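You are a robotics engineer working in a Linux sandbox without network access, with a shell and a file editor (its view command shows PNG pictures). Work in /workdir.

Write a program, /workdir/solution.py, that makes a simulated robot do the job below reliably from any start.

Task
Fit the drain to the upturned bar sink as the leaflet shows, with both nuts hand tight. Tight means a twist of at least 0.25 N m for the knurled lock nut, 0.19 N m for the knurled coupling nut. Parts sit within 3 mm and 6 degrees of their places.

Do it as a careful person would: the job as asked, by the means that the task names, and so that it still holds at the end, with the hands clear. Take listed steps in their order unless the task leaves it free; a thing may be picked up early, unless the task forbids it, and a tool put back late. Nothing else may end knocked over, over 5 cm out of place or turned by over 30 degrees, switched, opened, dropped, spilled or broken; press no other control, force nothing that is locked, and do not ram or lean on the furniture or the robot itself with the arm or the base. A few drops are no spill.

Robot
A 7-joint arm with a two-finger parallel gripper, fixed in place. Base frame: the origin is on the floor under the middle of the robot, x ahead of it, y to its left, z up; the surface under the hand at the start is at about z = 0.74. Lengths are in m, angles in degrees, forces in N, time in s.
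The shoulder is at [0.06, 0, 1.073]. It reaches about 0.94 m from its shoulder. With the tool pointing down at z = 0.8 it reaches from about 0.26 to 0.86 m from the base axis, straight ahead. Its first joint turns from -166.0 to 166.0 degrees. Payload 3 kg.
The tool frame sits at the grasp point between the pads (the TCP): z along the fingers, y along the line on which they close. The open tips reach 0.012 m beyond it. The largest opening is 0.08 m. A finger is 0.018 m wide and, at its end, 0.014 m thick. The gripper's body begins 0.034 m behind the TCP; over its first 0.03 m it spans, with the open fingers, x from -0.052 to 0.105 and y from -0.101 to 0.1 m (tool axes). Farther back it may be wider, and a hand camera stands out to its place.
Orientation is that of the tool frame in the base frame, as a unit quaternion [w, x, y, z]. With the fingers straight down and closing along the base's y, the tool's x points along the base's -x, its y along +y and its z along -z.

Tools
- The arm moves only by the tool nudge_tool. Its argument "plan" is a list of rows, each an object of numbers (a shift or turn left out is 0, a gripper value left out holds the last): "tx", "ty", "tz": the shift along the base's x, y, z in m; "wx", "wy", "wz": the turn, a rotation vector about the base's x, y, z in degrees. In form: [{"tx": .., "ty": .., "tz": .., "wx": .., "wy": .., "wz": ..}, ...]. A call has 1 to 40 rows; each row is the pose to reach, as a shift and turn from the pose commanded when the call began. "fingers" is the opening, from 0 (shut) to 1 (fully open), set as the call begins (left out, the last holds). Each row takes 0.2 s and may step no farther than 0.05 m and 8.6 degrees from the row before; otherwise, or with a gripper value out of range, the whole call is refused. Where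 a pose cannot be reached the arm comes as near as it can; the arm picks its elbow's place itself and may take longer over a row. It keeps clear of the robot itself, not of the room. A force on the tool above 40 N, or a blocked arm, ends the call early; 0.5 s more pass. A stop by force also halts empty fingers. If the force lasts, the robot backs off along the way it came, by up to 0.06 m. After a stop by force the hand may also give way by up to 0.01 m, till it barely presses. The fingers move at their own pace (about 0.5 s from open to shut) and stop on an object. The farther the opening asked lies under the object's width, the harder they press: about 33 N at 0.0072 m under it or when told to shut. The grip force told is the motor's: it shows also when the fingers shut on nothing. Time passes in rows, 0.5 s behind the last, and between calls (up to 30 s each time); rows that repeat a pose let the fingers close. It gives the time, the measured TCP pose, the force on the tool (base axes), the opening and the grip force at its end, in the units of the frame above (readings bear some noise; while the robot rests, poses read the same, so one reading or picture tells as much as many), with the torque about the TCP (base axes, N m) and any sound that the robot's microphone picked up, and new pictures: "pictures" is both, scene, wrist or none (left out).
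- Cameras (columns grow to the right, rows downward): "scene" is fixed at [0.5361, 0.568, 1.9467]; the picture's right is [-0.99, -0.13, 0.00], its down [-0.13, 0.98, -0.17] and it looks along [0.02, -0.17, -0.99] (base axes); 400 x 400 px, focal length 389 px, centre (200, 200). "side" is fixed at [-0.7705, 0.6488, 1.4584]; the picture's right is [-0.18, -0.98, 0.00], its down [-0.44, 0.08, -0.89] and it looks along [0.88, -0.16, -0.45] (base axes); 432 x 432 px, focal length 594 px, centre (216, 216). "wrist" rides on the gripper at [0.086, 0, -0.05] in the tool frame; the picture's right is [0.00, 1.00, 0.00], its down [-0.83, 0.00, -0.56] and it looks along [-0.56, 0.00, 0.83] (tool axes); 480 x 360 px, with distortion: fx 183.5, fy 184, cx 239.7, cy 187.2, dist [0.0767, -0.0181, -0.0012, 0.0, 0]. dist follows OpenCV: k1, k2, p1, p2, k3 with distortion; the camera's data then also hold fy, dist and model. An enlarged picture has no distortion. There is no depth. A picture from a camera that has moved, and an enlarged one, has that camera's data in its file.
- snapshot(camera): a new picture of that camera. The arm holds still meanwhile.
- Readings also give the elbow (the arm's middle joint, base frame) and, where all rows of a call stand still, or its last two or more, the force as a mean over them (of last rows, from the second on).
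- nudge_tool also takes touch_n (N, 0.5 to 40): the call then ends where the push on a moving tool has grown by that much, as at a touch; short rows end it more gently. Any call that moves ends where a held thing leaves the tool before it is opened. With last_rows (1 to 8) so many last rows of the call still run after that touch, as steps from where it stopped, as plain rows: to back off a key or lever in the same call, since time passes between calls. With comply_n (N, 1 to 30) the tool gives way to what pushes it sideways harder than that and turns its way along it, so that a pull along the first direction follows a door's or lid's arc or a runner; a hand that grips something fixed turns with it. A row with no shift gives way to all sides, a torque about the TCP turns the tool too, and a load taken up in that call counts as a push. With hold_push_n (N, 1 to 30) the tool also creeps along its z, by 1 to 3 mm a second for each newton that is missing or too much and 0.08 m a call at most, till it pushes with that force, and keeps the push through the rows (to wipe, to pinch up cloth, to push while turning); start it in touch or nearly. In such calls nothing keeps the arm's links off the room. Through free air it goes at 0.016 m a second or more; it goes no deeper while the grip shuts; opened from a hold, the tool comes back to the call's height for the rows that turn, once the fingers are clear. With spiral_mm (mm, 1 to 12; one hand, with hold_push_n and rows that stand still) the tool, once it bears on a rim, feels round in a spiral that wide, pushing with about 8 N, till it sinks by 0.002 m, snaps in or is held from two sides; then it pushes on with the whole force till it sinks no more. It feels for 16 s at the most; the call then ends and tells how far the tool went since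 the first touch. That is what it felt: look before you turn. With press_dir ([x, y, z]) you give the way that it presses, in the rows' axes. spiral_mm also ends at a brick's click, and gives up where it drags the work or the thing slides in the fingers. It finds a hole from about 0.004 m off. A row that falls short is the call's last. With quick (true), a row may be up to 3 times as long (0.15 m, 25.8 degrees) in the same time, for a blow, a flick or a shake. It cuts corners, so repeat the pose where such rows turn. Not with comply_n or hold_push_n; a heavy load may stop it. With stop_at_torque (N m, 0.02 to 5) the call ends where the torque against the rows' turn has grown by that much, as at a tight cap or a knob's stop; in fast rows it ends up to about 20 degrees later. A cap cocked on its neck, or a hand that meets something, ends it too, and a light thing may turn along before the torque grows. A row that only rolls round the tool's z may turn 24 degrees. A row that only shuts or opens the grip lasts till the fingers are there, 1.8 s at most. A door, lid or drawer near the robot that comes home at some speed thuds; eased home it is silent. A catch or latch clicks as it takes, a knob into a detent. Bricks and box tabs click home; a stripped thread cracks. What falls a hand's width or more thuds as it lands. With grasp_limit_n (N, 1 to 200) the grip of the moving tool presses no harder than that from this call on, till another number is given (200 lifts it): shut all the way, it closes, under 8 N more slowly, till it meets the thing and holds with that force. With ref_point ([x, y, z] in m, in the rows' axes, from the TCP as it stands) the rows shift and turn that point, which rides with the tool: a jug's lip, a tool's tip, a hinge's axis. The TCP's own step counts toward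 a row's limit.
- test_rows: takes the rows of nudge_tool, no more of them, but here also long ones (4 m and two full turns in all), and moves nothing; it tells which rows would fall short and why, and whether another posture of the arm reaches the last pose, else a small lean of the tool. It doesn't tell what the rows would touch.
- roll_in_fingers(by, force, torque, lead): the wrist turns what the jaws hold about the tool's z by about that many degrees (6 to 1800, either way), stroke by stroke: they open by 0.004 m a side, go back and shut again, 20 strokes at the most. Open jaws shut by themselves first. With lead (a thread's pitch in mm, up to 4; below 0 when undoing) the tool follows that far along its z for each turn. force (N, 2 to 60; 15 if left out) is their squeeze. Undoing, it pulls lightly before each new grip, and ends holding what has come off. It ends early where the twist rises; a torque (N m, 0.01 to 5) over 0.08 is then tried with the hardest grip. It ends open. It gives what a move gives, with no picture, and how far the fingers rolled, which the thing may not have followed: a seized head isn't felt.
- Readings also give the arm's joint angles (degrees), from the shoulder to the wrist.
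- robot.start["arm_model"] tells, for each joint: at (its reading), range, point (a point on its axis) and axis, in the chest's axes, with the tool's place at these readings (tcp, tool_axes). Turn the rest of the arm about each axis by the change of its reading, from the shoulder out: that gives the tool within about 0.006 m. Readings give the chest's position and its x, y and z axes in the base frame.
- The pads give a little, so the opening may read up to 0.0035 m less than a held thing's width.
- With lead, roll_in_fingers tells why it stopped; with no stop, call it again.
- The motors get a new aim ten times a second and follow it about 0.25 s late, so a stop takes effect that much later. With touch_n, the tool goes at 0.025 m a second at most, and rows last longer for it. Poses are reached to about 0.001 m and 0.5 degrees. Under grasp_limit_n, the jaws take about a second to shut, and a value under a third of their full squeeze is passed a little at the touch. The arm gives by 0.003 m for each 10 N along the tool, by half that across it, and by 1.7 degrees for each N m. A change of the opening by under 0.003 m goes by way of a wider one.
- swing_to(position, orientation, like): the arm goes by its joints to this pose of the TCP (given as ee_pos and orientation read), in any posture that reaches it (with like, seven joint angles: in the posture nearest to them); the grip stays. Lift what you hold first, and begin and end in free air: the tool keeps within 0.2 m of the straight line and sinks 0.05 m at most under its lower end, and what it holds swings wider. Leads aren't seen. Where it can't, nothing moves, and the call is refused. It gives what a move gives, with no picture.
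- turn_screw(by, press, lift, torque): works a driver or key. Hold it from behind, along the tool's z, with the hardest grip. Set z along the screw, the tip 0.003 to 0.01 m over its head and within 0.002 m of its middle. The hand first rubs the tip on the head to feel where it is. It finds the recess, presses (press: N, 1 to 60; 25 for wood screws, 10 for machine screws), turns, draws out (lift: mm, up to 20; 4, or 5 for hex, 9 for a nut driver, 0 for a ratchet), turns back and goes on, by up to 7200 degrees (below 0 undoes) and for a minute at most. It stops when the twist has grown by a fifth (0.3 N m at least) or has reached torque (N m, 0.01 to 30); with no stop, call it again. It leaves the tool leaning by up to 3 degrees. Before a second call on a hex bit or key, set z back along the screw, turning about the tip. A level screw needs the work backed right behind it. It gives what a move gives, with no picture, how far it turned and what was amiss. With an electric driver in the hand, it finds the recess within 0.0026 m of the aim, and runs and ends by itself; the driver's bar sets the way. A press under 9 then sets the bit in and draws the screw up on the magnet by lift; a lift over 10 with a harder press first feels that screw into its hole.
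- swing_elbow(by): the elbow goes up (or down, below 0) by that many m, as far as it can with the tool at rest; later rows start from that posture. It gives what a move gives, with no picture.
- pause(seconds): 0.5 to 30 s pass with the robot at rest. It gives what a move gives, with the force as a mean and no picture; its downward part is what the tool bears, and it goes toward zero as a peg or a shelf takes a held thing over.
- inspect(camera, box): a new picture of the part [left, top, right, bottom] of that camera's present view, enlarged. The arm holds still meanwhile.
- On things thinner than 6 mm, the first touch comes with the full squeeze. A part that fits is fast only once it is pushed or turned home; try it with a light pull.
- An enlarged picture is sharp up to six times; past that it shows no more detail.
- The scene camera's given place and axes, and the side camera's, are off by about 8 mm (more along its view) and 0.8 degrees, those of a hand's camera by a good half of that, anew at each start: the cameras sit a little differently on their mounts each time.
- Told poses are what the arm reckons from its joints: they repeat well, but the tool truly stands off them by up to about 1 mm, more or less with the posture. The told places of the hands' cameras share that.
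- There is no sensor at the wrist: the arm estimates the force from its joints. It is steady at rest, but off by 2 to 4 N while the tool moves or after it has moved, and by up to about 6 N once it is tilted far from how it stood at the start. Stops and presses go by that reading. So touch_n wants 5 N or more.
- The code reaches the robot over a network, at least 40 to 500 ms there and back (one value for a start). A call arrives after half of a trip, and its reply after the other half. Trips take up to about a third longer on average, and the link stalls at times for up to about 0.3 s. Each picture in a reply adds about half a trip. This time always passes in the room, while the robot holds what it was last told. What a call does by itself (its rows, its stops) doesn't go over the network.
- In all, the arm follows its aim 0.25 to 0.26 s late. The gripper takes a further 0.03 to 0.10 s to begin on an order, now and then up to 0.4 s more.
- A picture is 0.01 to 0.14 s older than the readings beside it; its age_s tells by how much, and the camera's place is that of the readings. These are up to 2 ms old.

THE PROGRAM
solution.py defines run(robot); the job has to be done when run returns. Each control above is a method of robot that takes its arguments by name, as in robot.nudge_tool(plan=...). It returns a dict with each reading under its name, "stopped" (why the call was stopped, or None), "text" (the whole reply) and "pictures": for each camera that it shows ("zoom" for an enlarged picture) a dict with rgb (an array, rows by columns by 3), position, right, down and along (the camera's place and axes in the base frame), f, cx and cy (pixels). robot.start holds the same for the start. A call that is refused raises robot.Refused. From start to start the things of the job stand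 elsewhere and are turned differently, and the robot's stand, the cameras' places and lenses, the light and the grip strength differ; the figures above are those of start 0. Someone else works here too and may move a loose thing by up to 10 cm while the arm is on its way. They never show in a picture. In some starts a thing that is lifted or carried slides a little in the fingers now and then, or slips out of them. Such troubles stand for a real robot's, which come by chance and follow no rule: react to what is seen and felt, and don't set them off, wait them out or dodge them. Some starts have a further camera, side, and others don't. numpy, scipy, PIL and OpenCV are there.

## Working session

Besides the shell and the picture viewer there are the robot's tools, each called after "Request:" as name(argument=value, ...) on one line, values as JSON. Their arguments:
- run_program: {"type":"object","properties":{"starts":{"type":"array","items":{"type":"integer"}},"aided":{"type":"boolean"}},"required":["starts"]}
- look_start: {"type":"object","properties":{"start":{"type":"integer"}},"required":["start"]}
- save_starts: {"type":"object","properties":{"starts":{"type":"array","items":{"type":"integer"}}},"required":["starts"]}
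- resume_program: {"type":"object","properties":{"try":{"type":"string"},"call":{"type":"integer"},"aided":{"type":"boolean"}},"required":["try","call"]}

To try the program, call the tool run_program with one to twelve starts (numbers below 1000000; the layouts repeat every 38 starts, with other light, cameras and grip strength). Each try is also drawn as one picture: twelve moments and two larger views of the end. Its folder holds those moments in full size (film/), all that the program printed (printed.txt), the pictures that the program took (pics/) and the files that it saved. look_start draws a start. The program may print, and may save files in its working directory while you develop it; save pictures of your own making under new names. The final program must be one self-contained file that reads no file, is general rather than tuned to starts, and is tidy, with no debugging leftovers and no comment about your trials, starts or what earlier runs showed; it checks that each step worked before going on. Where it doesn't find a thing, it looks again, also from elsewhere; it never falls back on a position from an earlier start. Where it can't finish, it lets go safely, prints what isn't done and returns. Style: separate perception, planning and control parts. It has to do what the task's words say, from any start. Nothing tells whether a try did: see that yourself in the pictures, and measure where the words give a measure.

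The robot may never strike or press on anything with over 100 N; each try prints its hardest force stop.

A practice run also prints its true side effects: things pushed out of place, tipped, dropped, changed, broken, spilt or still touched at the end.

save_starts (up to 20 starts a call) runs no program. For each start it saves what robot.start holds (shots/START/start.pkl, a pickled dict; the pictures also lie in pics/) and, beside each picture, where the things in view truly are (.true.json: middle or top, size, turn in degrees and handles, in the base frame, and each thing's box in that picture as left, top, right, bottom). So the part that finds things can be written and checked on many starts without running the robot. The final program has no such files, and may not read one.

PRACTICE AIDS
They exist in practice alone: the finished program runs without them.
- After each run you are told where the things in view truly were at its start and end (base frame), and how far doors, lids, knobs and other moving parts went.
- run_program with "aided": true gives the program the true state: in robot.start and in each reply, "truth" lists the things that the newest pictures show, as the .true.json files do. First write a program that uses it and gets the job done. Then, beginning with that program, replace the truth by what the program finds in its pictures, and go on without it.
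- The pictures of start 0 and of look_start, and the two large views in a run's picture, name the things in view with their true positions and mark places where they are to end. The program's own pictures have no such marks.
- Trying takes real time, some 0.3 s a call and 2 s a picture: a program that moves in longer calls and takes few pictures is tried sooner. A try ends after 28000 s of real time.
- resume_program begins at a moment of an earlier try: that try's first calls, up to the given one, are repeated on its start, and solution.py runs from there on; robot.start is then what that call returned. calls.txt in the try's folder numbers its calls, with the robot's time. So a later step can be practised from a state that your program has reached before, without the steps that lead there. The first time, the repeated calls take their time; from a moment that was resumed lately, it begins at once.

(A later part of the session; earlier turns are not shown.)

Request:
run_program(starts=[79,80,81,85,86,87,89,93,94,97,98,99], aided=false)

```text
start 79: the program ran to its end; ended at 1013 s after 536 calls; force stops 0; side effects: none; picture: runs/038_start79/film.png
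truly, at the start (base frame, m): rubber gasket middle [0.166, 0.477, 0.759], turned -45.0 degrees; fibre friction ring middle [0.103, 0.569, 0.758], turned -45.0 degrees; pressure ring middle [0.274, 0.682, 0.753], turned -134.0 degrees; flanged washer middle [0.67, 0.251, 0.758], turned -10.0 degrees; chrome tailpiece middle [0.534, 0.042, 0.794], turned -160.0 degrees; knurled lock nut middle [0.252, 0.53, 0.755], turned -125.0 degrees; knurled coupling nut middle [0.657, 0.115, 0.757], turned 90.0 degrees; bar sink middle [0.392, 0.35, 0.828], turned -45.0 degrees; drain job board middle [0.385, 0.343, 0.749], turned -45.0 degrees
truly, at the end (base frame, m): rubber gasket middle [0.39, 0.352, 0.861], turned -96.0 degrees; fibre friction ring middle [0.39, 0.352, 0.863], turned -60.0 degrees; pressure ring middle [0.39, 0.352, 0.869], turned -166.0 degrees; chrome tailpiece middle [0.391, 0.352, 0.954], turned -121.0 degrees; knurled lock nut middle [0.39, 0.352, 0.88], turned -166.0 degrees; knurled coupling nut middle [0.39, 0.352, 0.907], turned -55.0 degrees; bar sink middle [0.39, 0.352, 0.828], turned -47.0 degrees; drain job board middle [0.385, 0.343, 0.749], turned -45.0 degrees
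[115] The rubber gasket is in its place.
[167] The fibre friction ring is in its place.
[218] The pressure ring is in its place.
[247] The knurled lock nut: it slipped out of the fingers.
[294] The knurled lock nut: it slipped out of the fingers.
[352] The knurled lock nut is in its place.
[569] The knurled lock nut is tight: it took 0.81 N m.
[622] The flanged washer is in its place.
[666] The chrome tailpiece is in its place.
[716] The knurled coupling nut is in its place.
[1010] The knurled coupling nut is tight: it took 0.75 N m.

start 80: the program ran to its end; ended at 1111 s after 510 calls; force stops 0; side effects: none; picture: runs/038_start80/film.png
truly, at the start (base frame, m): rubber gasket middle [0.237, 0.548, 0.759], turned -45.0 degrees; fibre friction ring middle [0.173, 0.64, 0.758], turned -45.0 degrees; pressure ring middle [0.237, 0.739, 0.753], turned -37.0 degrees; flanged washer middle [0.716, 0.189, 0.758], turned -96.0 degrees; chrome tailpiece middle [0.671, 0.317, 0.794], turned 90.0 degrees; knurled lock nut middle [0.181, 0.492, 0.755], turned -130.0 degrees; knurled coupling nut middle [0.68, 0.126, 0.757], turned -16.0 degrees
truly, at the end (base frame, m): rubber gasket middle [0.463, 0.422, 0.861], turned -60.0 degrees; fibre friction ring middle [0.462, 0.421, 0.863], turned -85.0 degrees; pressure ring middle [0.463, 0.421, 0.869], turned -72.0 degrees; flanged washer middle [0.463, 0.422, 0.908], turned -71.0 degrees; chrome tailpiece middle [0.463, 0.421, 0.954], turned 92.0 degrees; knurled lock nut middle [0.462, 0.421, 0.88], turned 179.0 degrees; knurled coupling nut middle [0.462, 0.421, 0.907], turned -163.0 degrees; bar sink middle [0.462, 0.421, 0.828], turned -47.0 degrees; drain job board middle [0.456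, 0.414, 0.749], turned -45.0 degrees; drain leaflet middle [0.834, 0.476, 0.873], turned -52.0 degrees
[121] The rubber gasket is in its place.
[181] The fibre friction ring is in its place.
[237] The pressure ring is in its place.
[290] The knurled lock nut is in its place.
[511] The knurled lock nut is tight: it took 0.69 N m.
[556] The flanged washer: it slipped out of the fingers.
[664] The flanged washer is in its place.
[716] The chrome tailpiece is in its place.
[772] The knurled coupling nut is in its place.
[1108] The knurled coupling nut is tight: it took 0.82 N m.

start 81: the program ran to its end; ended at 412 s after 227 calls; force stops 0; side effects: none; picture: runs/038_start81/film.png
truly, at the start (base frame, m): rubber gasket middle [0.202, 0.654, 0.759], turned -45.0 degrees; fibre friction ring middle [0.138, 0.746, 0.758], turned -45.0 degrees; pressure ring middle [0.244, 0.726, 0.753], turned 140.0 degrees; flanged washer middle [0.494, 0.248, 0.758], turned -80.0 degrees; chrome tailpiece middle [0.69, 0.362, 0.794], turned 24.0 degrees; knurled lock nut middle [0.376, 0.813, 0.754], turned 19.0 degrees; knurled coupling nut middle [0.552, 0.363, 0.757], turned 0.0 degrees; bar sink middle [0.428, 0.527, 0.828], turned -45.0 degrees; drain job board middle [0.421, 0.52, 0.749], turned -45.0 degrees
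truly, at the end (base frame, m): rubber gasket middle [0.427, 0.527, 0.861], turned -59.0 degrees; fibre friction ring middle [0.428, 0.527, 0.863], turned -60.0 degrees; pressure ring middle [0.428, 0.527, 0.869], turned 120.0 degrees; flanged washer middle [0.494, 0.248, 0.758], turned -80.0 degrees; chrome tailpiece middle [0.69, 0.362, 0.794], turned 24.0 degrees; knurled lock nut middle [0.441, 0.831, 0.746], turned 4.0 degrees; knurled coupling nut middle [0.552, 0.363, 0.757], turned 0.0 degrees; bar sink middle [0.428, 0.527, 0.828], turned -45.0 degrees; drain job board middle [0.421, 0.52, 0.749], turned -45.0 degrees
[158] The rubber gasket is in its place.
[213] The fibre friction ring is in its place.
[266] The pressure ring is in its place.
[286] The knurled lock nut: it is not where it seemed to be.
[306] The knurled lock nut: there is no way to take it or to shove it to a better place.
[313] The knurled lock nut: there is no way to take it or to shove it to a better place.
[320] The knurled lock nut: there is no way to take it or to shove it to a better place.
[328] The knurled lock nut: there is no way to take it or to shove it to a better place.
[335] The knurled lock nut: there is no way to take it or to shove it to a better place.
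[342] The knurled lock nut: there is no way to take it or to shove it to a better place.
[349] The knurled lock nut: there is no way to take it or to shove it to a better place.
[356] The knurled lock nut: there is no way to take it or to shove it to a better place.
[363] The knurled lock nut: there is no way to take it or to shove it to a better place.
[370] The knurled lock nut: there is no way to take it or to shove it to a better place.
[377] The knurled lock nut: there is no way to take it or to shove it to a better place.
[383] The knurled lock nut: there is no way to take it or to shove it to a better place.
[390] The knurled lock nut: there is no way to take it or to shove it to a better place.
[397] The knurled lock nut: there is no way to take it or to shove it to a better place.
[405] The knurled lock nut: there is no way to take it or to shove it to a better place.
[410] Stopped: the knurled lock nut could not be fitted.
[410] Not done: fit the knurled lock nut, tighten the knurled lock nut, fit the flanged washer, fit the chrome tailpiece, fit the knurled coupling nut, tighten the knurled coupling nut

start 85: the program ran to its end; ended at 1061 s after 501 calls; force stops 1, the hardest at 40 N; side effects: none; picture: runs/038_start85/film.png
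truly, at the start (base frame, m): rubber gasket middle [0.166, 0.619, 0.759], turned -45.0 degrees; fibre friction ring middle [0.103, 0.711, 0.758], turned -45.0 degrees; pressure ring middle [0.25, 0.85, 0.753], turned 148.0 degrees; flanged washer middle [0.639, 0.233, 0.758], turned -6.0 degrees; chrome tailpiece middle [0.456, 0.291, 0.794], turned 38.0 degrees; knurled lock nut middle [0.144, 0.784, 0.755], turned -173.0 degrees; knurled coupling nut middle [0.654, 0.433, 0.757], turned -46.0 degrees
truly, at the end (base frame, m): rubber gasket middle [0.391, 0.491, 0.861], turned -65.0 degrees; fibre friction ring middle [0.39, 0.491, 0.863], turned -49.0 degrees; pressure ring middle [0.391, 0.49, 0.869], turned -24.0 degrees; flanged washer middle [0.391, 0.49, 0.908], turned 27.0 degrees; chrome tailpiece middle [0.391, 0.49, 0.954], turned 42.0 degrees; knurled lock nut middle [0.391, 0.49, 0.88], turned 146.0 degrees; knurled coupling nut middle [0.391, 0.49, 0.907], turned 154.0 degrees; bar sink middle [0.391, 0.49, 0.828], turned -46.0 degrees; drain job board middle [0.385, 0.484, 0.749], turned -45.0 degrees
[151] The rubber gasket is in its place.
[208] The fibre friction ring is in its place.
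[276] The pressure ring is in its place.
[327] The knurled lock nut is in its place.
[546] The knurled lock nut is tight: it took 0.48 N m.
[611] The flanged washer is in its place.
[659] The chrome tailpiece is in its place.
[711] The knurled coupling nut is in its place.
[1058] The knurled coupling nut is tight: it took 0.50 N m.

start 86: the program ran to its end; ended at 955 s after 492 calls; force stops 0; side effects: none; picture: runs/038_start86/film.png
truly, at the start (base frame, m): rubber gasket middle [0.131, 0.513, 0.759], turned -45.0 degrees; fibre friction ring middle [0.067, 0.605, 0.758], turned -45.0 degrees; pressure ring middle [0.255, 0.719, 0.752], turned -50.0 degrees; flanged washer middle [0.527, 0.059, 0.758], turned 151.0 degrees; chrome tailpiece middle [0.547, 0.189, 0.794], turned 144.0 degrees; knurled lock nut middle [0.139, 0.658, 0.755], turned -19.0 degrees; knurled coupling nut middle [0.381, 0.136, 0.757], turned -100.0 degrees; bar sink middle [0.357, 0.385, 0.828], turned -45.0 degrees; drain job board middle [0.35, 0.378, 0.749], turned -45.0 degrees
truly, at the end (base frame, m): rubber gasket middle [0.676, 0.348, 0.742], turned -59.0 degrees; fibre friction ring middle [0.067, 0.605, 0.758], turned -45.0 degrees; pressure ring middle [0.255, 0.719, 0.752], turned -50.0 degrees; flanged washer middle [0.527, 0.059, 0.758], turned 151.0 degrees; chrome tailpiece middle [0.547, 0.189, 0.794], turned 144.0 degrees; knurled lock nut middle [0.139, 0.658, 0.755], turned -19.0 degrees; knurled coupling nut middle [0.381, 0.136, 0.757], turned -100.0 degrees; drain leaflet middle [0.724, 0.573, 0.873], turned -49.0 degrees; bar sink middle [0.357, 0.385, 0.828], turned -45.0 degrees; drain job board middle [0.35, 0.378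, 0.749], turned -45.0 degrees
[247] The rubber gasket: it is not to be seen.
[284] The rubber gasket: it is not to be seen.
[322] The rubber gasket: it is not to be seen.
[359] The rubber gasket: it is not to be seen.
[411] The rubber gasket: it is not to be seen.
[951] Stopped: the rubber gasket could not be fitted.
[951] Not done: fit the rubber gasket, fit the fibre friction ring, fit the pressure ring, fit the knurled lock nut, tighten the knurled lock nut, fit the flanged washer, fit the chrome tailpiece, fit the knurled coupling nut, tighten the knurled coupling nut

start 87: the program ran to its end; ended at 1196 s after 568 calls; force stops 0; side effects: none; picture: runs/038_start87/film.png
truly, at the start (base frame, m): rubber gasket middle [0.06, 0.583, 0.759], turned -45.0 degrees; fibre friction ring middle [-0.004, 0.675, 0.758], turned -45.0 degrees; pressure ring middle [0.187, 0.776, 0.753], turned 38.0 degrees; flanged washer middle [0.42, 0.348, 0.758], turned 135.0 degrees; chrome tailpiece middle [0.482, 0.262, 0.794], turned -54.0 degrees; knurled lock nut middle [0.113, 0.7, 0.755], turned -113.0 degrees; knurled coupling nut middle [0.556, 0.203, 0.757], turned 73.0 degrees; bar sink middle [0.286, 0.456, 0.828], turned -45.0 degrees
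truly, at the end (base frame, m): rubber gasket middle [0.285, 0.455, 0.861], turned -74.0 degrees; fibre friction ring middle [0.286, 0.455, 0.863], turned -52.0 degrees; pressure ring middle [0.286, 0.455, 0.869], turned -4.0 degrees; flanged washer middle [0.286, 0.455, 0.908], turned 22.0 degrees; chrome tailpiece middle [0.286, 0.455, 0.954], turned 82.0 degrees; knurled lock nut middle [0.286, 0.455, 0.88], turned -154.0 degrees; knurled coupling nut middle [0.286, 0.455, 0.907], turned -66.0 degrees; bar sink middle [0.286, 0.455, 0.828], turned -48.0 degrees; drain job board middle [0.279, 0.449, 0.749], turned -45.0 degrees
[120] The rubber gasket is in its place.
[172] The fibre friction ring is in its place.
[221] The pressure ring is in its place.
[269] The knurled lock nut is in its place.
[498] The knurled lock nut is tight: it took 0.64 N m.
[550] The flanged washer is in its place.
[581] The chrome tailpiece: it slipped out of the fingers.
[589] The chrome tailpiece: it is not to be seen.
[724] The chrome tailpiece: it slipped out of the fingers.
[777] The chrome tailpiece: it slipped out of the fingers.
[843] The chrome tailpiece is in its place.
[898] The knurled coupling nut is in its place.
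[1193] The knurled coupling nut is tight: it took 0.66 N m.

start 89: the program ran to its end; ended at 889 s after 481 calls; force stops 0; side effects: none; picture: runs/038_start89/film.png
truly, at the start (base frame, m): rubber gasket middle [0.131, 0.513, 0.759], turned -45.0 degrees; fibre friction ring middle [0.067, 0.605, 0.758], turned -45.0 degrees; pressure ring middle [0.021, 0.505, 0.753], turned -31.0 degrees; flanged washer middle [0.65, 0.204, 0.758], turned 169.0 degrees; chrome tailpiece middle [0.584, 0.109, 0.794], turned -12.0 degrees; knurled lock nut middle [0.338, 0.638, 0.754], turned 15.0 degrees; knurled coupling nut middle [0.402, 0.167, 0.757], turned 74.0 degrees; bar sink middle [0.357, 0.385, 0.828], turned -45.0 degrees; drain job board middle [0.35, 0.378, 0.749], turned -45.0 degrees
truly, at the end (base frame, m): rubber gasket middle [0.356, 0.385, 0.861], turned -72.0 degrees; fibre friction ring middle [0.357, 0.385, 0.863], turned -55.0 degrees; pressure ring middle [0.357, 0.385, 0.869], turned -80.0 degrees; flanged washer middle [0.357, 0.385, 0.908], turned -144.0 degrees; chrome tailpiece middle [0.357, 0.386, 0.954], turned 28.0 degrees; knurled lock nut middle [0.356, 0.385, 0.88], turned 0.0 degrees; knurled coupling nut middle [0.356, 0.385, 0.907], turned -83.0 degrees; bar sink middle [0.356, 0.385, 0.828], turned -46.0 degrees; drain job board middle [0.35, 0.378, 0.749], turned -45.0 degrees
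[106] The rubber gasket is in its place.
[155] The fibre friction ring is in its place.
[203] The pressure ring is in its place.
[248] The knurled lock nut is in its place.
[443] The knurled lock nut is tight: it took 0.61 N m.
[495] The flanged washer is in its place.
[536] The chrome tailpiece is in its place.
[600] The knurled coupling nut is in its place.
[888] The knurled coupling nut is tight: it took 0.61 N m.

start 93: the program ran to its end; ended at 951 s after 471 calls; force stops 0; side effects: none; picture: runs/038_start93/film.png
truly, at the start (base frame, m): rubber gasket middle [0.237, 0.619, 0.759], turned -45.0 degrees; fibre friction ring middle [0.173, 0.711, 0.758], turned -45.0 degrees; pressure ring middle [0.272, 0.689, 0.753], turned -137.0 degrees; flanged washer middle [0.779, 0.267, 0.758], turned -119.0 degrees; chrome tailpiece middle [0.717, 0.39, 0.794], turned 160.0 degrees; knurled lock nut middle [0.283, 0.803, 0.755], turned -66.0 degrees; knurled coupling nut middle [0.759, 0.166, 0.757], turned 146.0 degrees; bar sink middle [0.463, 0.491, 0.828], turned -45.0 degrees; drain job board middle [0.456, 0.484, 0.749], turned -45.0 degrees
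truly, at the end (base frame, m): rubber gasket middle [0.462, 0.492, 0.861], turned -66.0 degrees; fibre friction ring middle [0.462, 0.492, 0.863], turned -63.0 degrees; pressure ring middle [0.463, 0.493, 0.869], turned -163.0 degrees; flanged washer middle [0.462, 0.492, 0.908], turned -89.0 degrees; chrome tailpiece middle [0.462, 0.492, 0.954], turned -180.0 degrees; knurled lock nut middle [0.463, 0.492, 0.88], turned -107.0 degrees; knurled coupling nut middle [0.463, 0.492, 0.907], turned 3.0 degrees; bar sink middle [0.463, 0.492, 0.828], turned -46.0 degrees; drain job board middle [0.456, 0.485, 0.749], turned -45.0 degrees
[121] The rubber gasket is in its place.
[176] The fibre friction ring is in its place.
[227] The pressure ring is in its place.
[273] The knurled lock nut is in its place.
[483] The knurled lock nut is tight: it took 0.52 N m.
[543] The flanged washer is in its place.
[584] The chrome tailpiece is in its place.
[638] The knurled coupling nut is in its place.
[948] The knurled coupling nut is tight: it took 0.43 N m.

start 94: the program ran to its end; ended at 1150 s after 503 calls; force stops 0; side effects: none; picture: runs/038_start94/film.png
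truly, at the start (base frame, m): rubber gasket middle [0.095, 0.548, 0.759], turned -45.0 degrees; fibre friction ring middle [0.032, 0.64, 0.758], turned -45.0 degrees; pressure ring middle [0.197, 0.645, 0.753], turned -60.0 degrees; flanged washer middle [0.545, 0.255, 0.758], turned -43.0 degrees; chrome tailpiece middle [0.608, 0.308, 0.794], turned 106.0 degrees; knurled lock nut middle [0.229, 0.731, 0.755], turned -25.0 degrees; knurled coupling nut middle [0.6, 0.188, 0.757], turned 62.0 degrees
truly, at the end (base frame, m): rubber gasket middle [0.319, 0.416, 0.861], turned -76.0 degrees; fibre friction ring middle [0.318, 0.416, 0.863], turned -54.0 degrees; pressure ring middle [0.319, 0.416, 0.869], turned -83.0 degrees; chrome tailpiece middle [0.319, 0.416, 0.954], turned 135.0 degrees; knurled lock nut middle [0.319, 0.416, 0.88], turned -62.0 degrees; knurled coupling nut middle [0.319, 0.416, 0.907], turned -81.0 degrees; bar sink middle [0.319, 0.416, 0.828], turned -46.0 degrees; drain job board middle [0.314, 0.413, 0.749], turned -45.0 degrees
[204] The rubber gasket is in its place.
[263] The fibre friction ring is in its place.
[320] The pressure ring is in its place.
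[371] The knurled lock nut is in its place.
[602] The knurled lock nut is tight: it took 0.62 N m.
[676] The flanged washer is in its place.
[730] The chrome tailpiece is in its place.
[791] The knurled coupling nut is in its place.
[1147] The knurled coupling nut is tight: it took 0.78 N m.

start 97: the program ran to its end; ended at 925 s after 500 calls; force stops 0; side effects: none; picture: runs/038_start97/film.png
truly, at the start (base frame, m): rubber gasket middle [0.131, 0.583, 0.759], turned -45.0 degrees; fibre friction ring middle [0.067, 0.675, 0.758], turned -45.0 degrees; pressure ring middle [0.066, 0.51, 0.753], turned -105.0 degrees; flanged washer middle [0.542, 0.371, 0.758], turned -18.0 degrees; chrome tailpiece middle [0.489, 0.126, 0.794], turned -155.0 degrees; knurled lock nut middle [0.15, 0.704, 0.755], turned 66.0 degrees; knurled coupling nut middle [0.431, 0.223, 0.757], turned -138.0 degrees; bar sink middle [0.357, 0.456, 0.828], turned -45.0 degrees
truly, at the end (base frame, m): rubber gasket middle [0.355, 0.455, 0.861], turned -68.0 degrees; fibre friction ring middle [0.357, 0.455, 0.863], turned -51.0 degrees; pressure ring middle [0.357, 0.455, 0.869], turned -141.0 degrees; flanged washer middle [0.357, 0.456, 0.908], turned -42.0 degrees; chrome tailpiece middle [0.357, 0.455, 0.954], turned -115.0 degrees; knurled lock nut middle [0.356, 0.455, 0.88], turned 10.0 degrees; knurled coupling nut middle [0.356, 0.455, 0.907], turned 82.0 degrees; bar sink middle [0.356, 0.455, 0.828], turned -46.0 degrees; drain job board middle [0.35, 0.449, 0.749], turned -45.0 degrees
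[123] The rubber gasket is in its place.
[172] The fibre friction ring is in its place.
[219] The pressure ring is in its place.
[263] The knurled lock nut is in its place.
[457] The knurled lock nut is tight: it took 0.62 N m.
[514] The flanged washer is in its place.
[557] The chrome tailpiece is in its place.
[573] The knurled coupling nut: it is not where it seemed to be.
[630] The knurled coupling nut is in its place.
[923] The knurled coupling nut is tight: it took 0.70 N m.

start 98: the program ran to its end; ended at 971 s after 493 calls; force stops 0; side effects: none; picture: runs/038_start98/film.png
truly, at the start (base frame, m): rubber gasket middle [0.272, 0.654, 0.759], turned -45.0 degrees; fibre friction ring middle [0.209, 0.746, 0.758], turned -45.0 degrees; pressure ring middle [0.35, 0.722, 0.753], turned -137.0 degrees; flanged washer middle [0.633, 0.245, 0.758], turned 102.0 degrees; chrome tailpiece middle [0.782, 0.216, 0.794], turned -72.0 degrees; knurled lock nut middle [0.205, 0.618, 0.755], turned 40.0 degrees; knurled coupling nut middle [0.593, 0.356, 0.757], turned 16.0 degrees
truly, at the end (base frame, m): rubber gasket middle [0.497, 0.527, 0.861], turned -69.0 degrees; fibre friction ring middle [0.497, 0.526, 0.863], turned -62.0 degrees; pressure ring middle [0.497, 0.527, 0.869], turned 170.0 degrees; flanged washer middle [0.497, 0.527, 0.908], turned 130.0 degrees; chrome tailpiece middle [0.497, 0.526, 0.954], turned -38.0 degrees; knurled lock nut middle [0.498, 0.526, 0.88], turned -4.0 degrees; knurled coupling nut middle [0.498, 0.526, 0.907], turned 152.0 degrees; bar sink middle [0.498, 0.526, 0.828], turned -46.0 degrees; drain job board middle [0.491, 0.52, 0.749], turned -45.0 degrees
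[127] The rubber gasket is in its place.
[177] The fibre friction ring is in its place.
[225] The pressure ring is in its place.
[242] The knurled lock nut: it is not where it seemed to be.
[302] The knurled lock nut is in its place.
[515] The knurled lock nut is tight: it took 0.45 N m.
[571] The flanged washer is in its place.
[614] The chrome tailpiece is in its place.
[666] The knurled coupling nut is in its place.
[968] The knurled coupling nut is tight: it took 0.55 N m.

start 99: the program ran to its end; ended at 1305 s after 633 calls; force stops 0; side effects: none; picture: runs/038_start99/film.png
truly, at the start (base frame, m): rubber gasket middle [0.202, 0.583, 0.759], turned -45.0 degrees; fibre friction ring middle [0.138, 0.675, 0.758], turned -45.0 degrees; pressure ring middle [0.139, 0.521, 0.753], turned 137.0 degrees; flanged washer middle [0.482, 0.212, 0.758], turned 148.0 degrees; chrome tailpiece middle [0.568, 0.124, 0.794], turned -22.0 degrees; knurled lock nut middle [0.388, 0.696, 0.755], turned 55.0 degrees; knurled coupling nut middle [0.622, 0.346, 0.757], turned -159.0 degrees
truly, at the end (base frame, m): rubber gasket middle [0.426, 0.454, 0.861], turned -71.0 degrees; fibre friction ring middle [0.427, 0.455, 0.863], turned -68.0 degrees; pressure ring middle [0.426, 0.454, 0.869], turned 101.0 degrees; flanged washer middle [0.426, 0.454, 0.908], turned 110.0 degrees; chrome tailpiece middle [0.427, 0.454, 0.954], turned -40.0 degrees; knurled lock nut middle [0.426, 0.454, 0.88], turned 33.0 degrees; knurled coupling nut middle [0.426, 0.454, 0.907], turned 0.0 degrees; bar sink middle [0.426, 0.454, 0.828], turned -48.0 degrees; drain job board middle [0.421, 0.449, 0.749], turned -45.0 degrees
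[110] The rubber gasket is in its place.
[160] The fibre friction ring is in its place.
[229] The pressure ring is in its place.
[273] The knurled lock nut is in its place.
[472] The knurled lock nut is tight: it took 0.71 N m.
[504] The flanged washer: it slipped out of the fingers.
[599] The flanged washer is in its place.
[630] The chrome tailpiece: it slipped out of the fingers.
[792] The chrome tailpiece: it slipped out of the fingers.
[799] The chrome tailpiece: it is not to be seen.
[950] The chrome tailpiece is in its place.
[1001] The knurled coupling nut is in its place.
[1303] The knurled coupling nut is tight: it took 0.67 N m.
```

```bash
cd /workdir && cat dev/lg.sh && ls runs/038_start86 | head -100 | tr '\n' ' ' && grep -v "^   \[" runs/038_start86/log.txt | cut -c1-260 | head -120
```

```text
#!/bin/bash
# lg.sh run start from to : log lines between robot times
awk -v a=$3 -v b=$4 'match($0,/^   \[[0-9]+\]/){t=substr($0,5,RLENGTH-5)+0} t>=a && t<=b' /workdir/runs/$1_start$2/log.txt | sed -e "s/nudge //; s/; the commanded.*//; s/the force on the tool changed by as much as was asked/TOUCH/; s/'//g; s/grasp_limit_n/N/; s/ j3 -\?[0-9]* *$//" | cut -c1-${5:-170}
calls.txt d001_genexpr.jpg d002_genexpr.jpg d003_find_sink.jpg d004_confirm.jpg d005_confirm.jpg d006_confirm.jpg d007_confirm.jpg d008_confirm.jpg d009_confirm.jpg d010_confirm.jpg d011_confirm.jpg d012_confirm.jpg d013_confirm.jpg d014_confirm.jpg d015_confirm.jpg d016_confirm.jpg d017_confirm.jpg d018_confirm.jpg d019_check_hold.jpg d020_check_hold.jpg d021_check_sink.jpg d022_check_hold.jpg d023_check_sink.jpg d024_check_sink.jpg d025_look_at_seat.jpg d026_look_at_seat.jpg d027_check_sink.jpg d028_look_at_seat.jpg d029_look_at_seat.jpg d030_check_sink.jpg d031_look_at_seat.jpg d032_look_at_seat.jpg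 d033_check_sink.jpg d034_look_at_seat.jpg d035_look_at_seat.jpg d036_nov.jpg d037_nov.jpg d038_nov.jpg d039_confirm.jpg d040_confirm.jpg d041_confirm.jpg d042_confirm.jpg d043_confirm.jpg d044_confirm.jpg d045_confirm.jpg d046_confirm.jpg d047_confirm.jpg d048_confirm.jpg d049_confirm.jpg d050_confirm.jpg d051_confirm.jpg d052_confirm.jpg d053_check_sink.jpg d054_look_at_seat.jpg d055_look_at_seat.jpg d056_check_sink.jpg d057_look_at_seat.jpg d058_look_at_seat.jpg d059_check_sink.jpg d060_look_at_seat.jpg d061_look_at_seat.jpg d062_nov.jpg d063_nov.jpg d064_nov.jpg d065_study.jpg d066_study.jpg d067_confirm.jpg d068_confirm.jpg d069_check_sink.jpg d070_look_at_seat.jpg d071_look_at_seat.jpg d072_nov.jpg d073_nov.jpg d074_nov.jpg d075_study.jpg d076_study.jpg d077_confirm.jpg d078_confirm.jpg d079_check_sink.jpg d080_look_at_seat.jpg d081_look_at_seat.jpg d082_nov.jpg d083_nov.jpg d084_nov.jpg d085_study.jpg d086_study.jpg d087_confirm.jpg d088_confirm.jpg d089_check_sink.jpg d090_look_at_seat.jpg d091_look_at_seat.jpg d092_nov.jpg d093_nov.jpg d094_nov.jpg d095_study.jpg d096_study.jpg d097_confirm.jpg d098_confirm.jpg d099_check_sink.jpg   #1 genexpr 9.0s scale 0.4: bar sink fit 0.27 col 1.00 p[493.4  62.7 906.8] tilt 0.0
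  #2 genexpr 6.9s scale 0.9: bar sink fit 0.54 col 1.00 p[357.9 388.6 904. ] tilt 0.0
  #3 find_sink 0.5s scale 1.4: bar sink fit 0.60 col 1.00 p[355.7 388.1 903.3] tilt 0.0
  measure_sink 45.3s mount [-2.7  1.3 -2.5] [ 0.2  0.2 -0.1] sink [356.7 385.8 906.7]
  spot 3.3s sc 0.9 r gasket 0.60/1.0 [131.1 513.  752.2] T2
  spot 2.9s sc 0.9 ion ring 0.52/1.0 [ 67.  607.2 751.6] T1
  spot 5.6s sc 0.6 ure ring 0.45/1.0 [253.5 719.5 753. ] T17; ure ring 0.46/0.5 [131.1 513.  750.6] T0
  spot 3.4s sc 0.8 lock nut 0.65/1.0 [137.9 658.7 755.2] T0
  spot 3.1s sc 0.6 d washer 0.39/1.0 [251.9 716.6 757.8] T15; d washer 0.39/1.0 [251.8 716.6 757.8] T15
  spot 2.7s sc 0.6 ling nut 0.34/1.0 [254.9 720.2 747.7] T3
  spot 3.2s sc 0.6 n holder 0.43/0.9 [255.7 724.9 751.8] T15; n holder 0.43/0.9 [255.8 725.  751.8] T15
  #4 confirm 2.1s scale 2.8: knurled lock nut fit 0.66 col 1.00 p[138.2 659.3 754.8] tilt 0.6
  #5 confirm 1.3s scale 3.3: rubber gasket fit 0.71 col 1.00 p[130.3 513.  756.7] tilt 0.7
  #6 confirm 1.9s scale 3.3: fibre friction ring fit 0.73 col 1.00 p[ 66.  605.1 757.8] tilt 1.5
  #7 confirm 2.7s scale 2.3: pressure ring fit 0.55 col 1.00 p[257.  722.9 748. ] tilt 16.2
  #8 confirm 1.8s scale 2.4: wooden holder fit 0.31 col 0.70 p[251.6 716.5 756.9] tilt 14.6
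  #9 confirm 1.5s scale 2.4: wooden holder fit 0.26 col 0.91 p[251.6 720.1 757.9] tilt 15.0
  #10 confirm 1.9s scale 2.4: flanged washer fit 0.21 col 0.56 p[255.9 713.6 760.8] tilt 14.6
  #11 confirm 0.8s scale 2.4: flanged washer fit 0.22 col 0.56 p[257.3 714.8 758.9] tilt 14.0
  #12 confirm 1.1s scale 2.4: knurled coupling nut fit 0.34 col 0.28 p[247.6 714.  757.3] tilt 16.7
  scan 54.1s SCAN ure ring 0.55; lock nut 0.66; r gasket 0.71; ion ring 0.73
  spot 2.4s sc 1.1 r gasket 0.62/1.0 [129.8 512.9 757.7] T0
  spot 1.8s sc 0.9 ion ring 0.49/1.0 [ 64.8 609.6 752.9] T0
  spot 2.9s sc 1.1 ure ring 0.45/0.5 [130.  514.5 752.6] T2
  spot 2.0s sc 0.8 lock nut 0.47/0.8 [138.1 658.6 755.2] T1
  spot 0.6s sc 1.1 n holder 0.29/1.0 [129.1 512.  751.8] T2
  #13 confirm 3.1s scale 2.9: pressure ring fit 0.63 col 1.00 p[256.1 724.2 749.4] tilt 16.3
  #14 confirm 2.6s scale 3.2: knurled lock nut fit 0.58 col 0.56 p[138.5 661.9 752.8] tilt 1.4
  #15 confirm 3.2s scale 4.3: rubber gasket fit 0.81 col 1.00 p[130.  513.3 758.2] tilt 0.9
  #16 confirm 3.0s scale 3.6: fibre friction ring fit 0.69 col 1.00 p[ 65.9 605.6 757.5] tilt 0.6
  #17 confirm 1.6s scale 3.2: knurled lock nut fit 0.57 col 0.50 p[138.5 662.2 752.4] tilt 1.4
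  scan 34.4s SCAN lock nut 0.40; ure ring 0.63; ion ring 0.69; r gasket 0.81
  grasp 4.6s polar [505.4  84.8 764.   27.4   0.   -0. ] open 11 body 38
  #18 confirm 2.7s scale 4.4: rubber gasket fit 0.73 col 1.00 p[130.2 513.6 758.9] tilt 0.6
  grasp 9.3s polar [505.7  84.8 764.6  27.4   0.   -0. ] open 11 body 38
  placing 4.3s polar [31.6 -0.2 -0.7]
  #19 check_hold 0.5s scale 5.5: rubber gasket fit 0.41 col 0.98 p[358.6 389.6 918. ] tilt 2.2
  #20 check_hold 2.6s scale 3.3: rubber gasket fit 0.45 col 1.00 p[361.1 393.6 915.7] tilt 2.0
  check_hold 4.7s held [ -8.2 -29.6  14.4] [ -2.1   0.9 -57.3]
  #21 check_sink 0.2s scale 3.0: bar sink fit 0.60 col 1.00 p[357.2 386.2 906.8] tilt 0.0
  placing 1.4s polar [32.5  0.9 -2.1]
  #22 check_hold 0.9s scale 5.9: rubber gasket fit 0.53 col 1.00 p[356.4 384.4 920. ] tilt 1.0
  check_hold 1.6s held [ -6.4 -28.6  13.5] [ -2.6   1.5 -57.2]
  #23 check_sink 0.8s scale 2.9: bar sink fit 0.61 col 1.00 p[357.3 385.9 906.5] tilt 0.0
  lower 5.3s True foot -1.6
  #24 check_sink 0.4s scale 3.1: bar sink fit 0.59 col 1.00 p[356.8 385.9 906.7] tilt 0.0
  #25 look_at_seat 0.3s scale 5.4: rubber gasket fit 0.10 col 0.09 p[356.9 387.7 858.3] tilt 4.0
  #26 look_at_seat 0.5s scale 3.9: rubber gasket fit 0.40 col 0.88 p[355.8 384.8 891.2] tilt 22.6
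  #27 check_sink 1.0s scale 3.9: bar sink fit 0.55 col 1.00 p[356.6 385.9 907. ] tilt 0.0
  #28 look_at_seat 0.3s scale 5.5: rubber gasket fit 0.16 col 0.39 p[355.9 385.4 861.7] tilt 1.9
  #29 look_at_seat 1.2s scale 3.3: rubber gasket fit 0.29 col 1.00 p[351.3 386.8 868.8] tilt 25.0
  #30 check_sink 0.2s scale 4.0: bar sink fit 0.54 col 1.00 p[356.6 385.7 907. ] tilt 0.0
  #31 look_at_seat 0.1s scale 5.3: rubber gasket fit 0.10 col 0.35 p[354.9 387.3 856.8] tilt 0.6
  #32 look_at_seat 0.4s scale 3.3: rubber gasket fit 0.31 col 1.00 p[351.7 386.5 869.9] tilt 25.5
  #33 check_sink 0.2s scale 3.6: bar sink fit 0.52 col 1.00 p[356.7 385.7 906.9] tilt 0.0
  #34 look_at_seat 0.2s scale 5.5: rubber gasket fit 0.12 col 0.80 p[354.3 387.1 862.9] tilt 1.9
  #35 look_at_seat 0.2s scale 3.3: rubber gasket fit 0.25 col 0.88 p[349.3 388.8 869.1] tilt 2.8
  #36 NOV 
  #37 NOV 
  #38 NOV 
  spot 1.7s sc 0.7 ion ring 0.45/1.0 [ 62.8 608.  749.8] T2
  spot 2.6s sc 0.8 ure ring 0.58/1.0 [255.2 720.8 751.1] T16
  spot 1.7s sc 0.7 lock nut 0.52/0.6 [138.  658.1 755.2] T2
  spot 3.1s sc 0.8 d washer 0.28/1.0 [245.2 720.3 757.7] T16; d washer 0.28/1.0 [266.3 718.8 748.7] T0
  spot 2.8s sc 0.8 ling nut 0.33/0.9 [248.7 715.4 756.6] T15
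  spot 3.5s sc 0.8 n holder 0.42/1.0 [258.6 721.2 751.7] T15
  #39 confirm 2.4s scale 2.7: knurled lock nut fit 0.64 col 0.40 p[138.2 659.8 753.4] tilt 0.6
  #40 confirm 2.4s scale 2.8: pressure ring fit 0.64 col 1.00 p[255.1 722.9 748.4] tilt 16.1
  #41 confirm 1.8s scale 2.7: fibre friction ring fit 0.67 col 1.00 p[ 64.9 606.4 754. ] tilt 0.4
  #42 confirm 1.3s scale 2.7: knurled lock nut fit 0.63 col 0.39 p[138.7 658.5 755.8] tilt 0.8
  scan 36.0s SCAN ure ring 0.64; ion ring 0.67
  spot 3.2s sc 0.9 ure ring 0.34/1.0 [378.8 137.8 756.4] T0; ure ring 0.39/0.7 [476.  167.  753.1] T0
  spot 2.3s sc 0.8 lock nut 0.32/0.8 [476.3 163.8 755.2] T5
  spot 2.1s sc 1.0 d washer 0.63/1.0 [525.8  59.1 757.7] T5
  spot 2.4s sc 0.8 ailpiece 0.37/1.0 [545.8 189.9 793.6] T1
  spot 1.9s sc 0.9 ling nut 0.62/1.0 [379.5 137.  756.8] T1; ling nut 0.47/0.5 [476.2 166.1 750.9] T0; ling nut 0.27/1.0 [527.2  59.7 756.6] T0
  spot 2.2s sc 0.8 n holder 0.63/1.0 [475.1 171.4 743.6] T0; n holder 0.54/0.9 [376.4 140.1 751.9] T0
  #43 confirm 0.6s scale 3.1: wooden holder fit 0.49 col 1.00 p[475.3 171.8 740.8] tilt 0.9
  #44 confirm 0.7s scale 3.7: flanged washer fit 0.77 col 1.00 p[525.8  58.9 758.5] tilt 0.1
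  #45 confirm 0.7s scale 3.7: knurled coupling nut fit 0.65 col 1.00 p[379.6 137.  756.7] tilt 1.2
  #46 confirm 0.2s scale 3.2: chrome tailpiece fit 0.56 col 1.00 p[546.2 189.8 794.4] tilt 0.1
  #47 confirm 1.0s scale 3.2: pressure ring fit 0.22 col 0.65 p[476.  167.3 752.8] tilt 1.4
  #48 confirm 0.9s scale 3.2: knurled lock nut fit 0.27 col 0.79 p[476.7 164.9 755.4] tilt 0.5
  scan 32.9s SCAN ure ring 0.64; ion ring 0.67; n holder 0.49; ailpiece 0.56; ling nut 0.65; d washer 0.77
  spot 0.6s sc 0.8 ure ring 0.38/1.0 [384.8 137.  753.3] T0
  spot 0.7s sc 0.8 d washer 0.39/1.0 [380.2 139.3 757.7] T15
  spot 0.5s sc 0.8 ling nut 0.63/1.0 [380.4 136.9 756.7] T1
  spot 0.5s sc 0.8 n holder 0.54/0.9 [387.  137.1 751.6] T0
  #49 confirm 1.2s scale 2.3: fibre friction ring fit 0.59 col 1.00 p[ 64.5 610.1 754.7] tilt 0.4
  #50 confirm 1.8s scale 2.7: wooden holder fit 0.28 col 0.95 p[481.3 168.5 743.9] tilt 14.9
  #51 confirm 1.8s scale 3.1: knurled coupling nut fit 0.69 col 1.00 p[381.6 136.9 755.1] tilt 0.4
  scan 16.2s SCAN ure ring 0.64; ailpiece 0.56; d washer 0.77; ion ring 0.59; ling nut 0.69
  #52 confirm 2.9s scale 2.9: pressure ring fit 0.60 col 1.00 p[252.5 722.1 751. ] tilt 16.8
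  scan 23.9s SCAN ailpiece 0.56; d washer 0.77; ion ring 0.59; ling nut 0.69; ure ring 0.60
  #53 check_sink 0.7s scale 3.6: bar sink fit 0.49 col 1.00 p[356.6 385.6 907.2] tilt 0.0
  #54 look_at_seat 0.5s scale 5.6: rubber gasket fit 0.09 col 0.55 p[357.4 384.4 862.8] tilt 1.0
  #55 look_at_seat 1.1s scale 3.4: rubber gasket fit 0.37 col 1.00 p[359.4 387.3 873.5] tilt 27.0
  #56 check_sink 0.2s scale 3.0: bar sink fit 0.48 col 1.00 p[356.5 385.8 906.8] tilt 0.0
  #57 look_at_seat 0.1s scale 5.5: rubber gasket fit 0.16 col 0.19 p[355.6 386.2 859.8] tilt 1.4
  #58 look_at_seat 0.3s scale 3.2: rubber gasket fit 0.33 col 1.00 p[353.2 393.7 862.4] tilt 22.5
  #59 check_sink 0.2s scale 3.8: bar sink fit 0.67 col 1.00 p[356.3 385.4 907.2] tilt 0.0
  #60 look_at_seat 0.1s scale 5.4: rubber gasket fit 0.16 col 0.11 p[358.3 387.3 862.7] tilt 3.4
  #61 look_at_seat 0.3s scale 3.3: rubber gasket fit 0.25 col 0.14 p[357.  391.  867.5] tilt 22.6
>>> The rubber gasket: it is not to be seen.
  #62 NOV 
  #63 NOV 152 [317.1 370.9 859.2]
  #64 NOV 
  #[65, 66] STUDY 10.1s at [317.1 370.9 859.2] scale 2.2 rubber gasket fit 0.29 col 1.00 p[354.  391.7 860.2] tilt 38.2
  #67 confirm 0.9s scale 2.3: fibre friction ring fit 0.58 col 1.00 p[ 62.5 608.2 754.3] tilt 0.1
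  #68 confirm 0.5s scale 2.0: pressure ring fit 0.55 col 0.96 p[252.3 725.9 747.9] tilt 16.6
  scan 6.6s SCAN ailpiece 0.56; d washer 0.77; ling nut 0.69; ure ring 0.54; ion ring 0.58
  #69 check_sink 0.3s scale 3.0: bar sink fit 0.58 col 1.00 p[356.7 385.7 907. ] tilt 0.0
  #70 look_at_seat 0.2s scale 5.3: rubber gasket fit 0.20 col 0.19 p[356.2 388.3 857.4] tilt 5.5
  #71 look_at_seat 0.3s scale 3.2: rubber gasket fit 0.28 col 0.19 p[358.5 391.3 864.4] tilt 23.4
>>> The rubber gasket: it is not to be seen.
  #72 NOV 
  #73 NOV 150 [317.1 370.9 859. ]
  #74 NOV 
  #[75, 76] STUDY 6.6s at [317.1 370.9 859. ] scale 2.2 rubber gasket fit 0.28 col 0.99 p[353.7 391.6 860.1] tilt 36.2
  #77 confirm 1.7s scale 2.0: pressure ring fit 0.54 col 0.95 p[252.6 725.3 748.5] tilt 16.6
```

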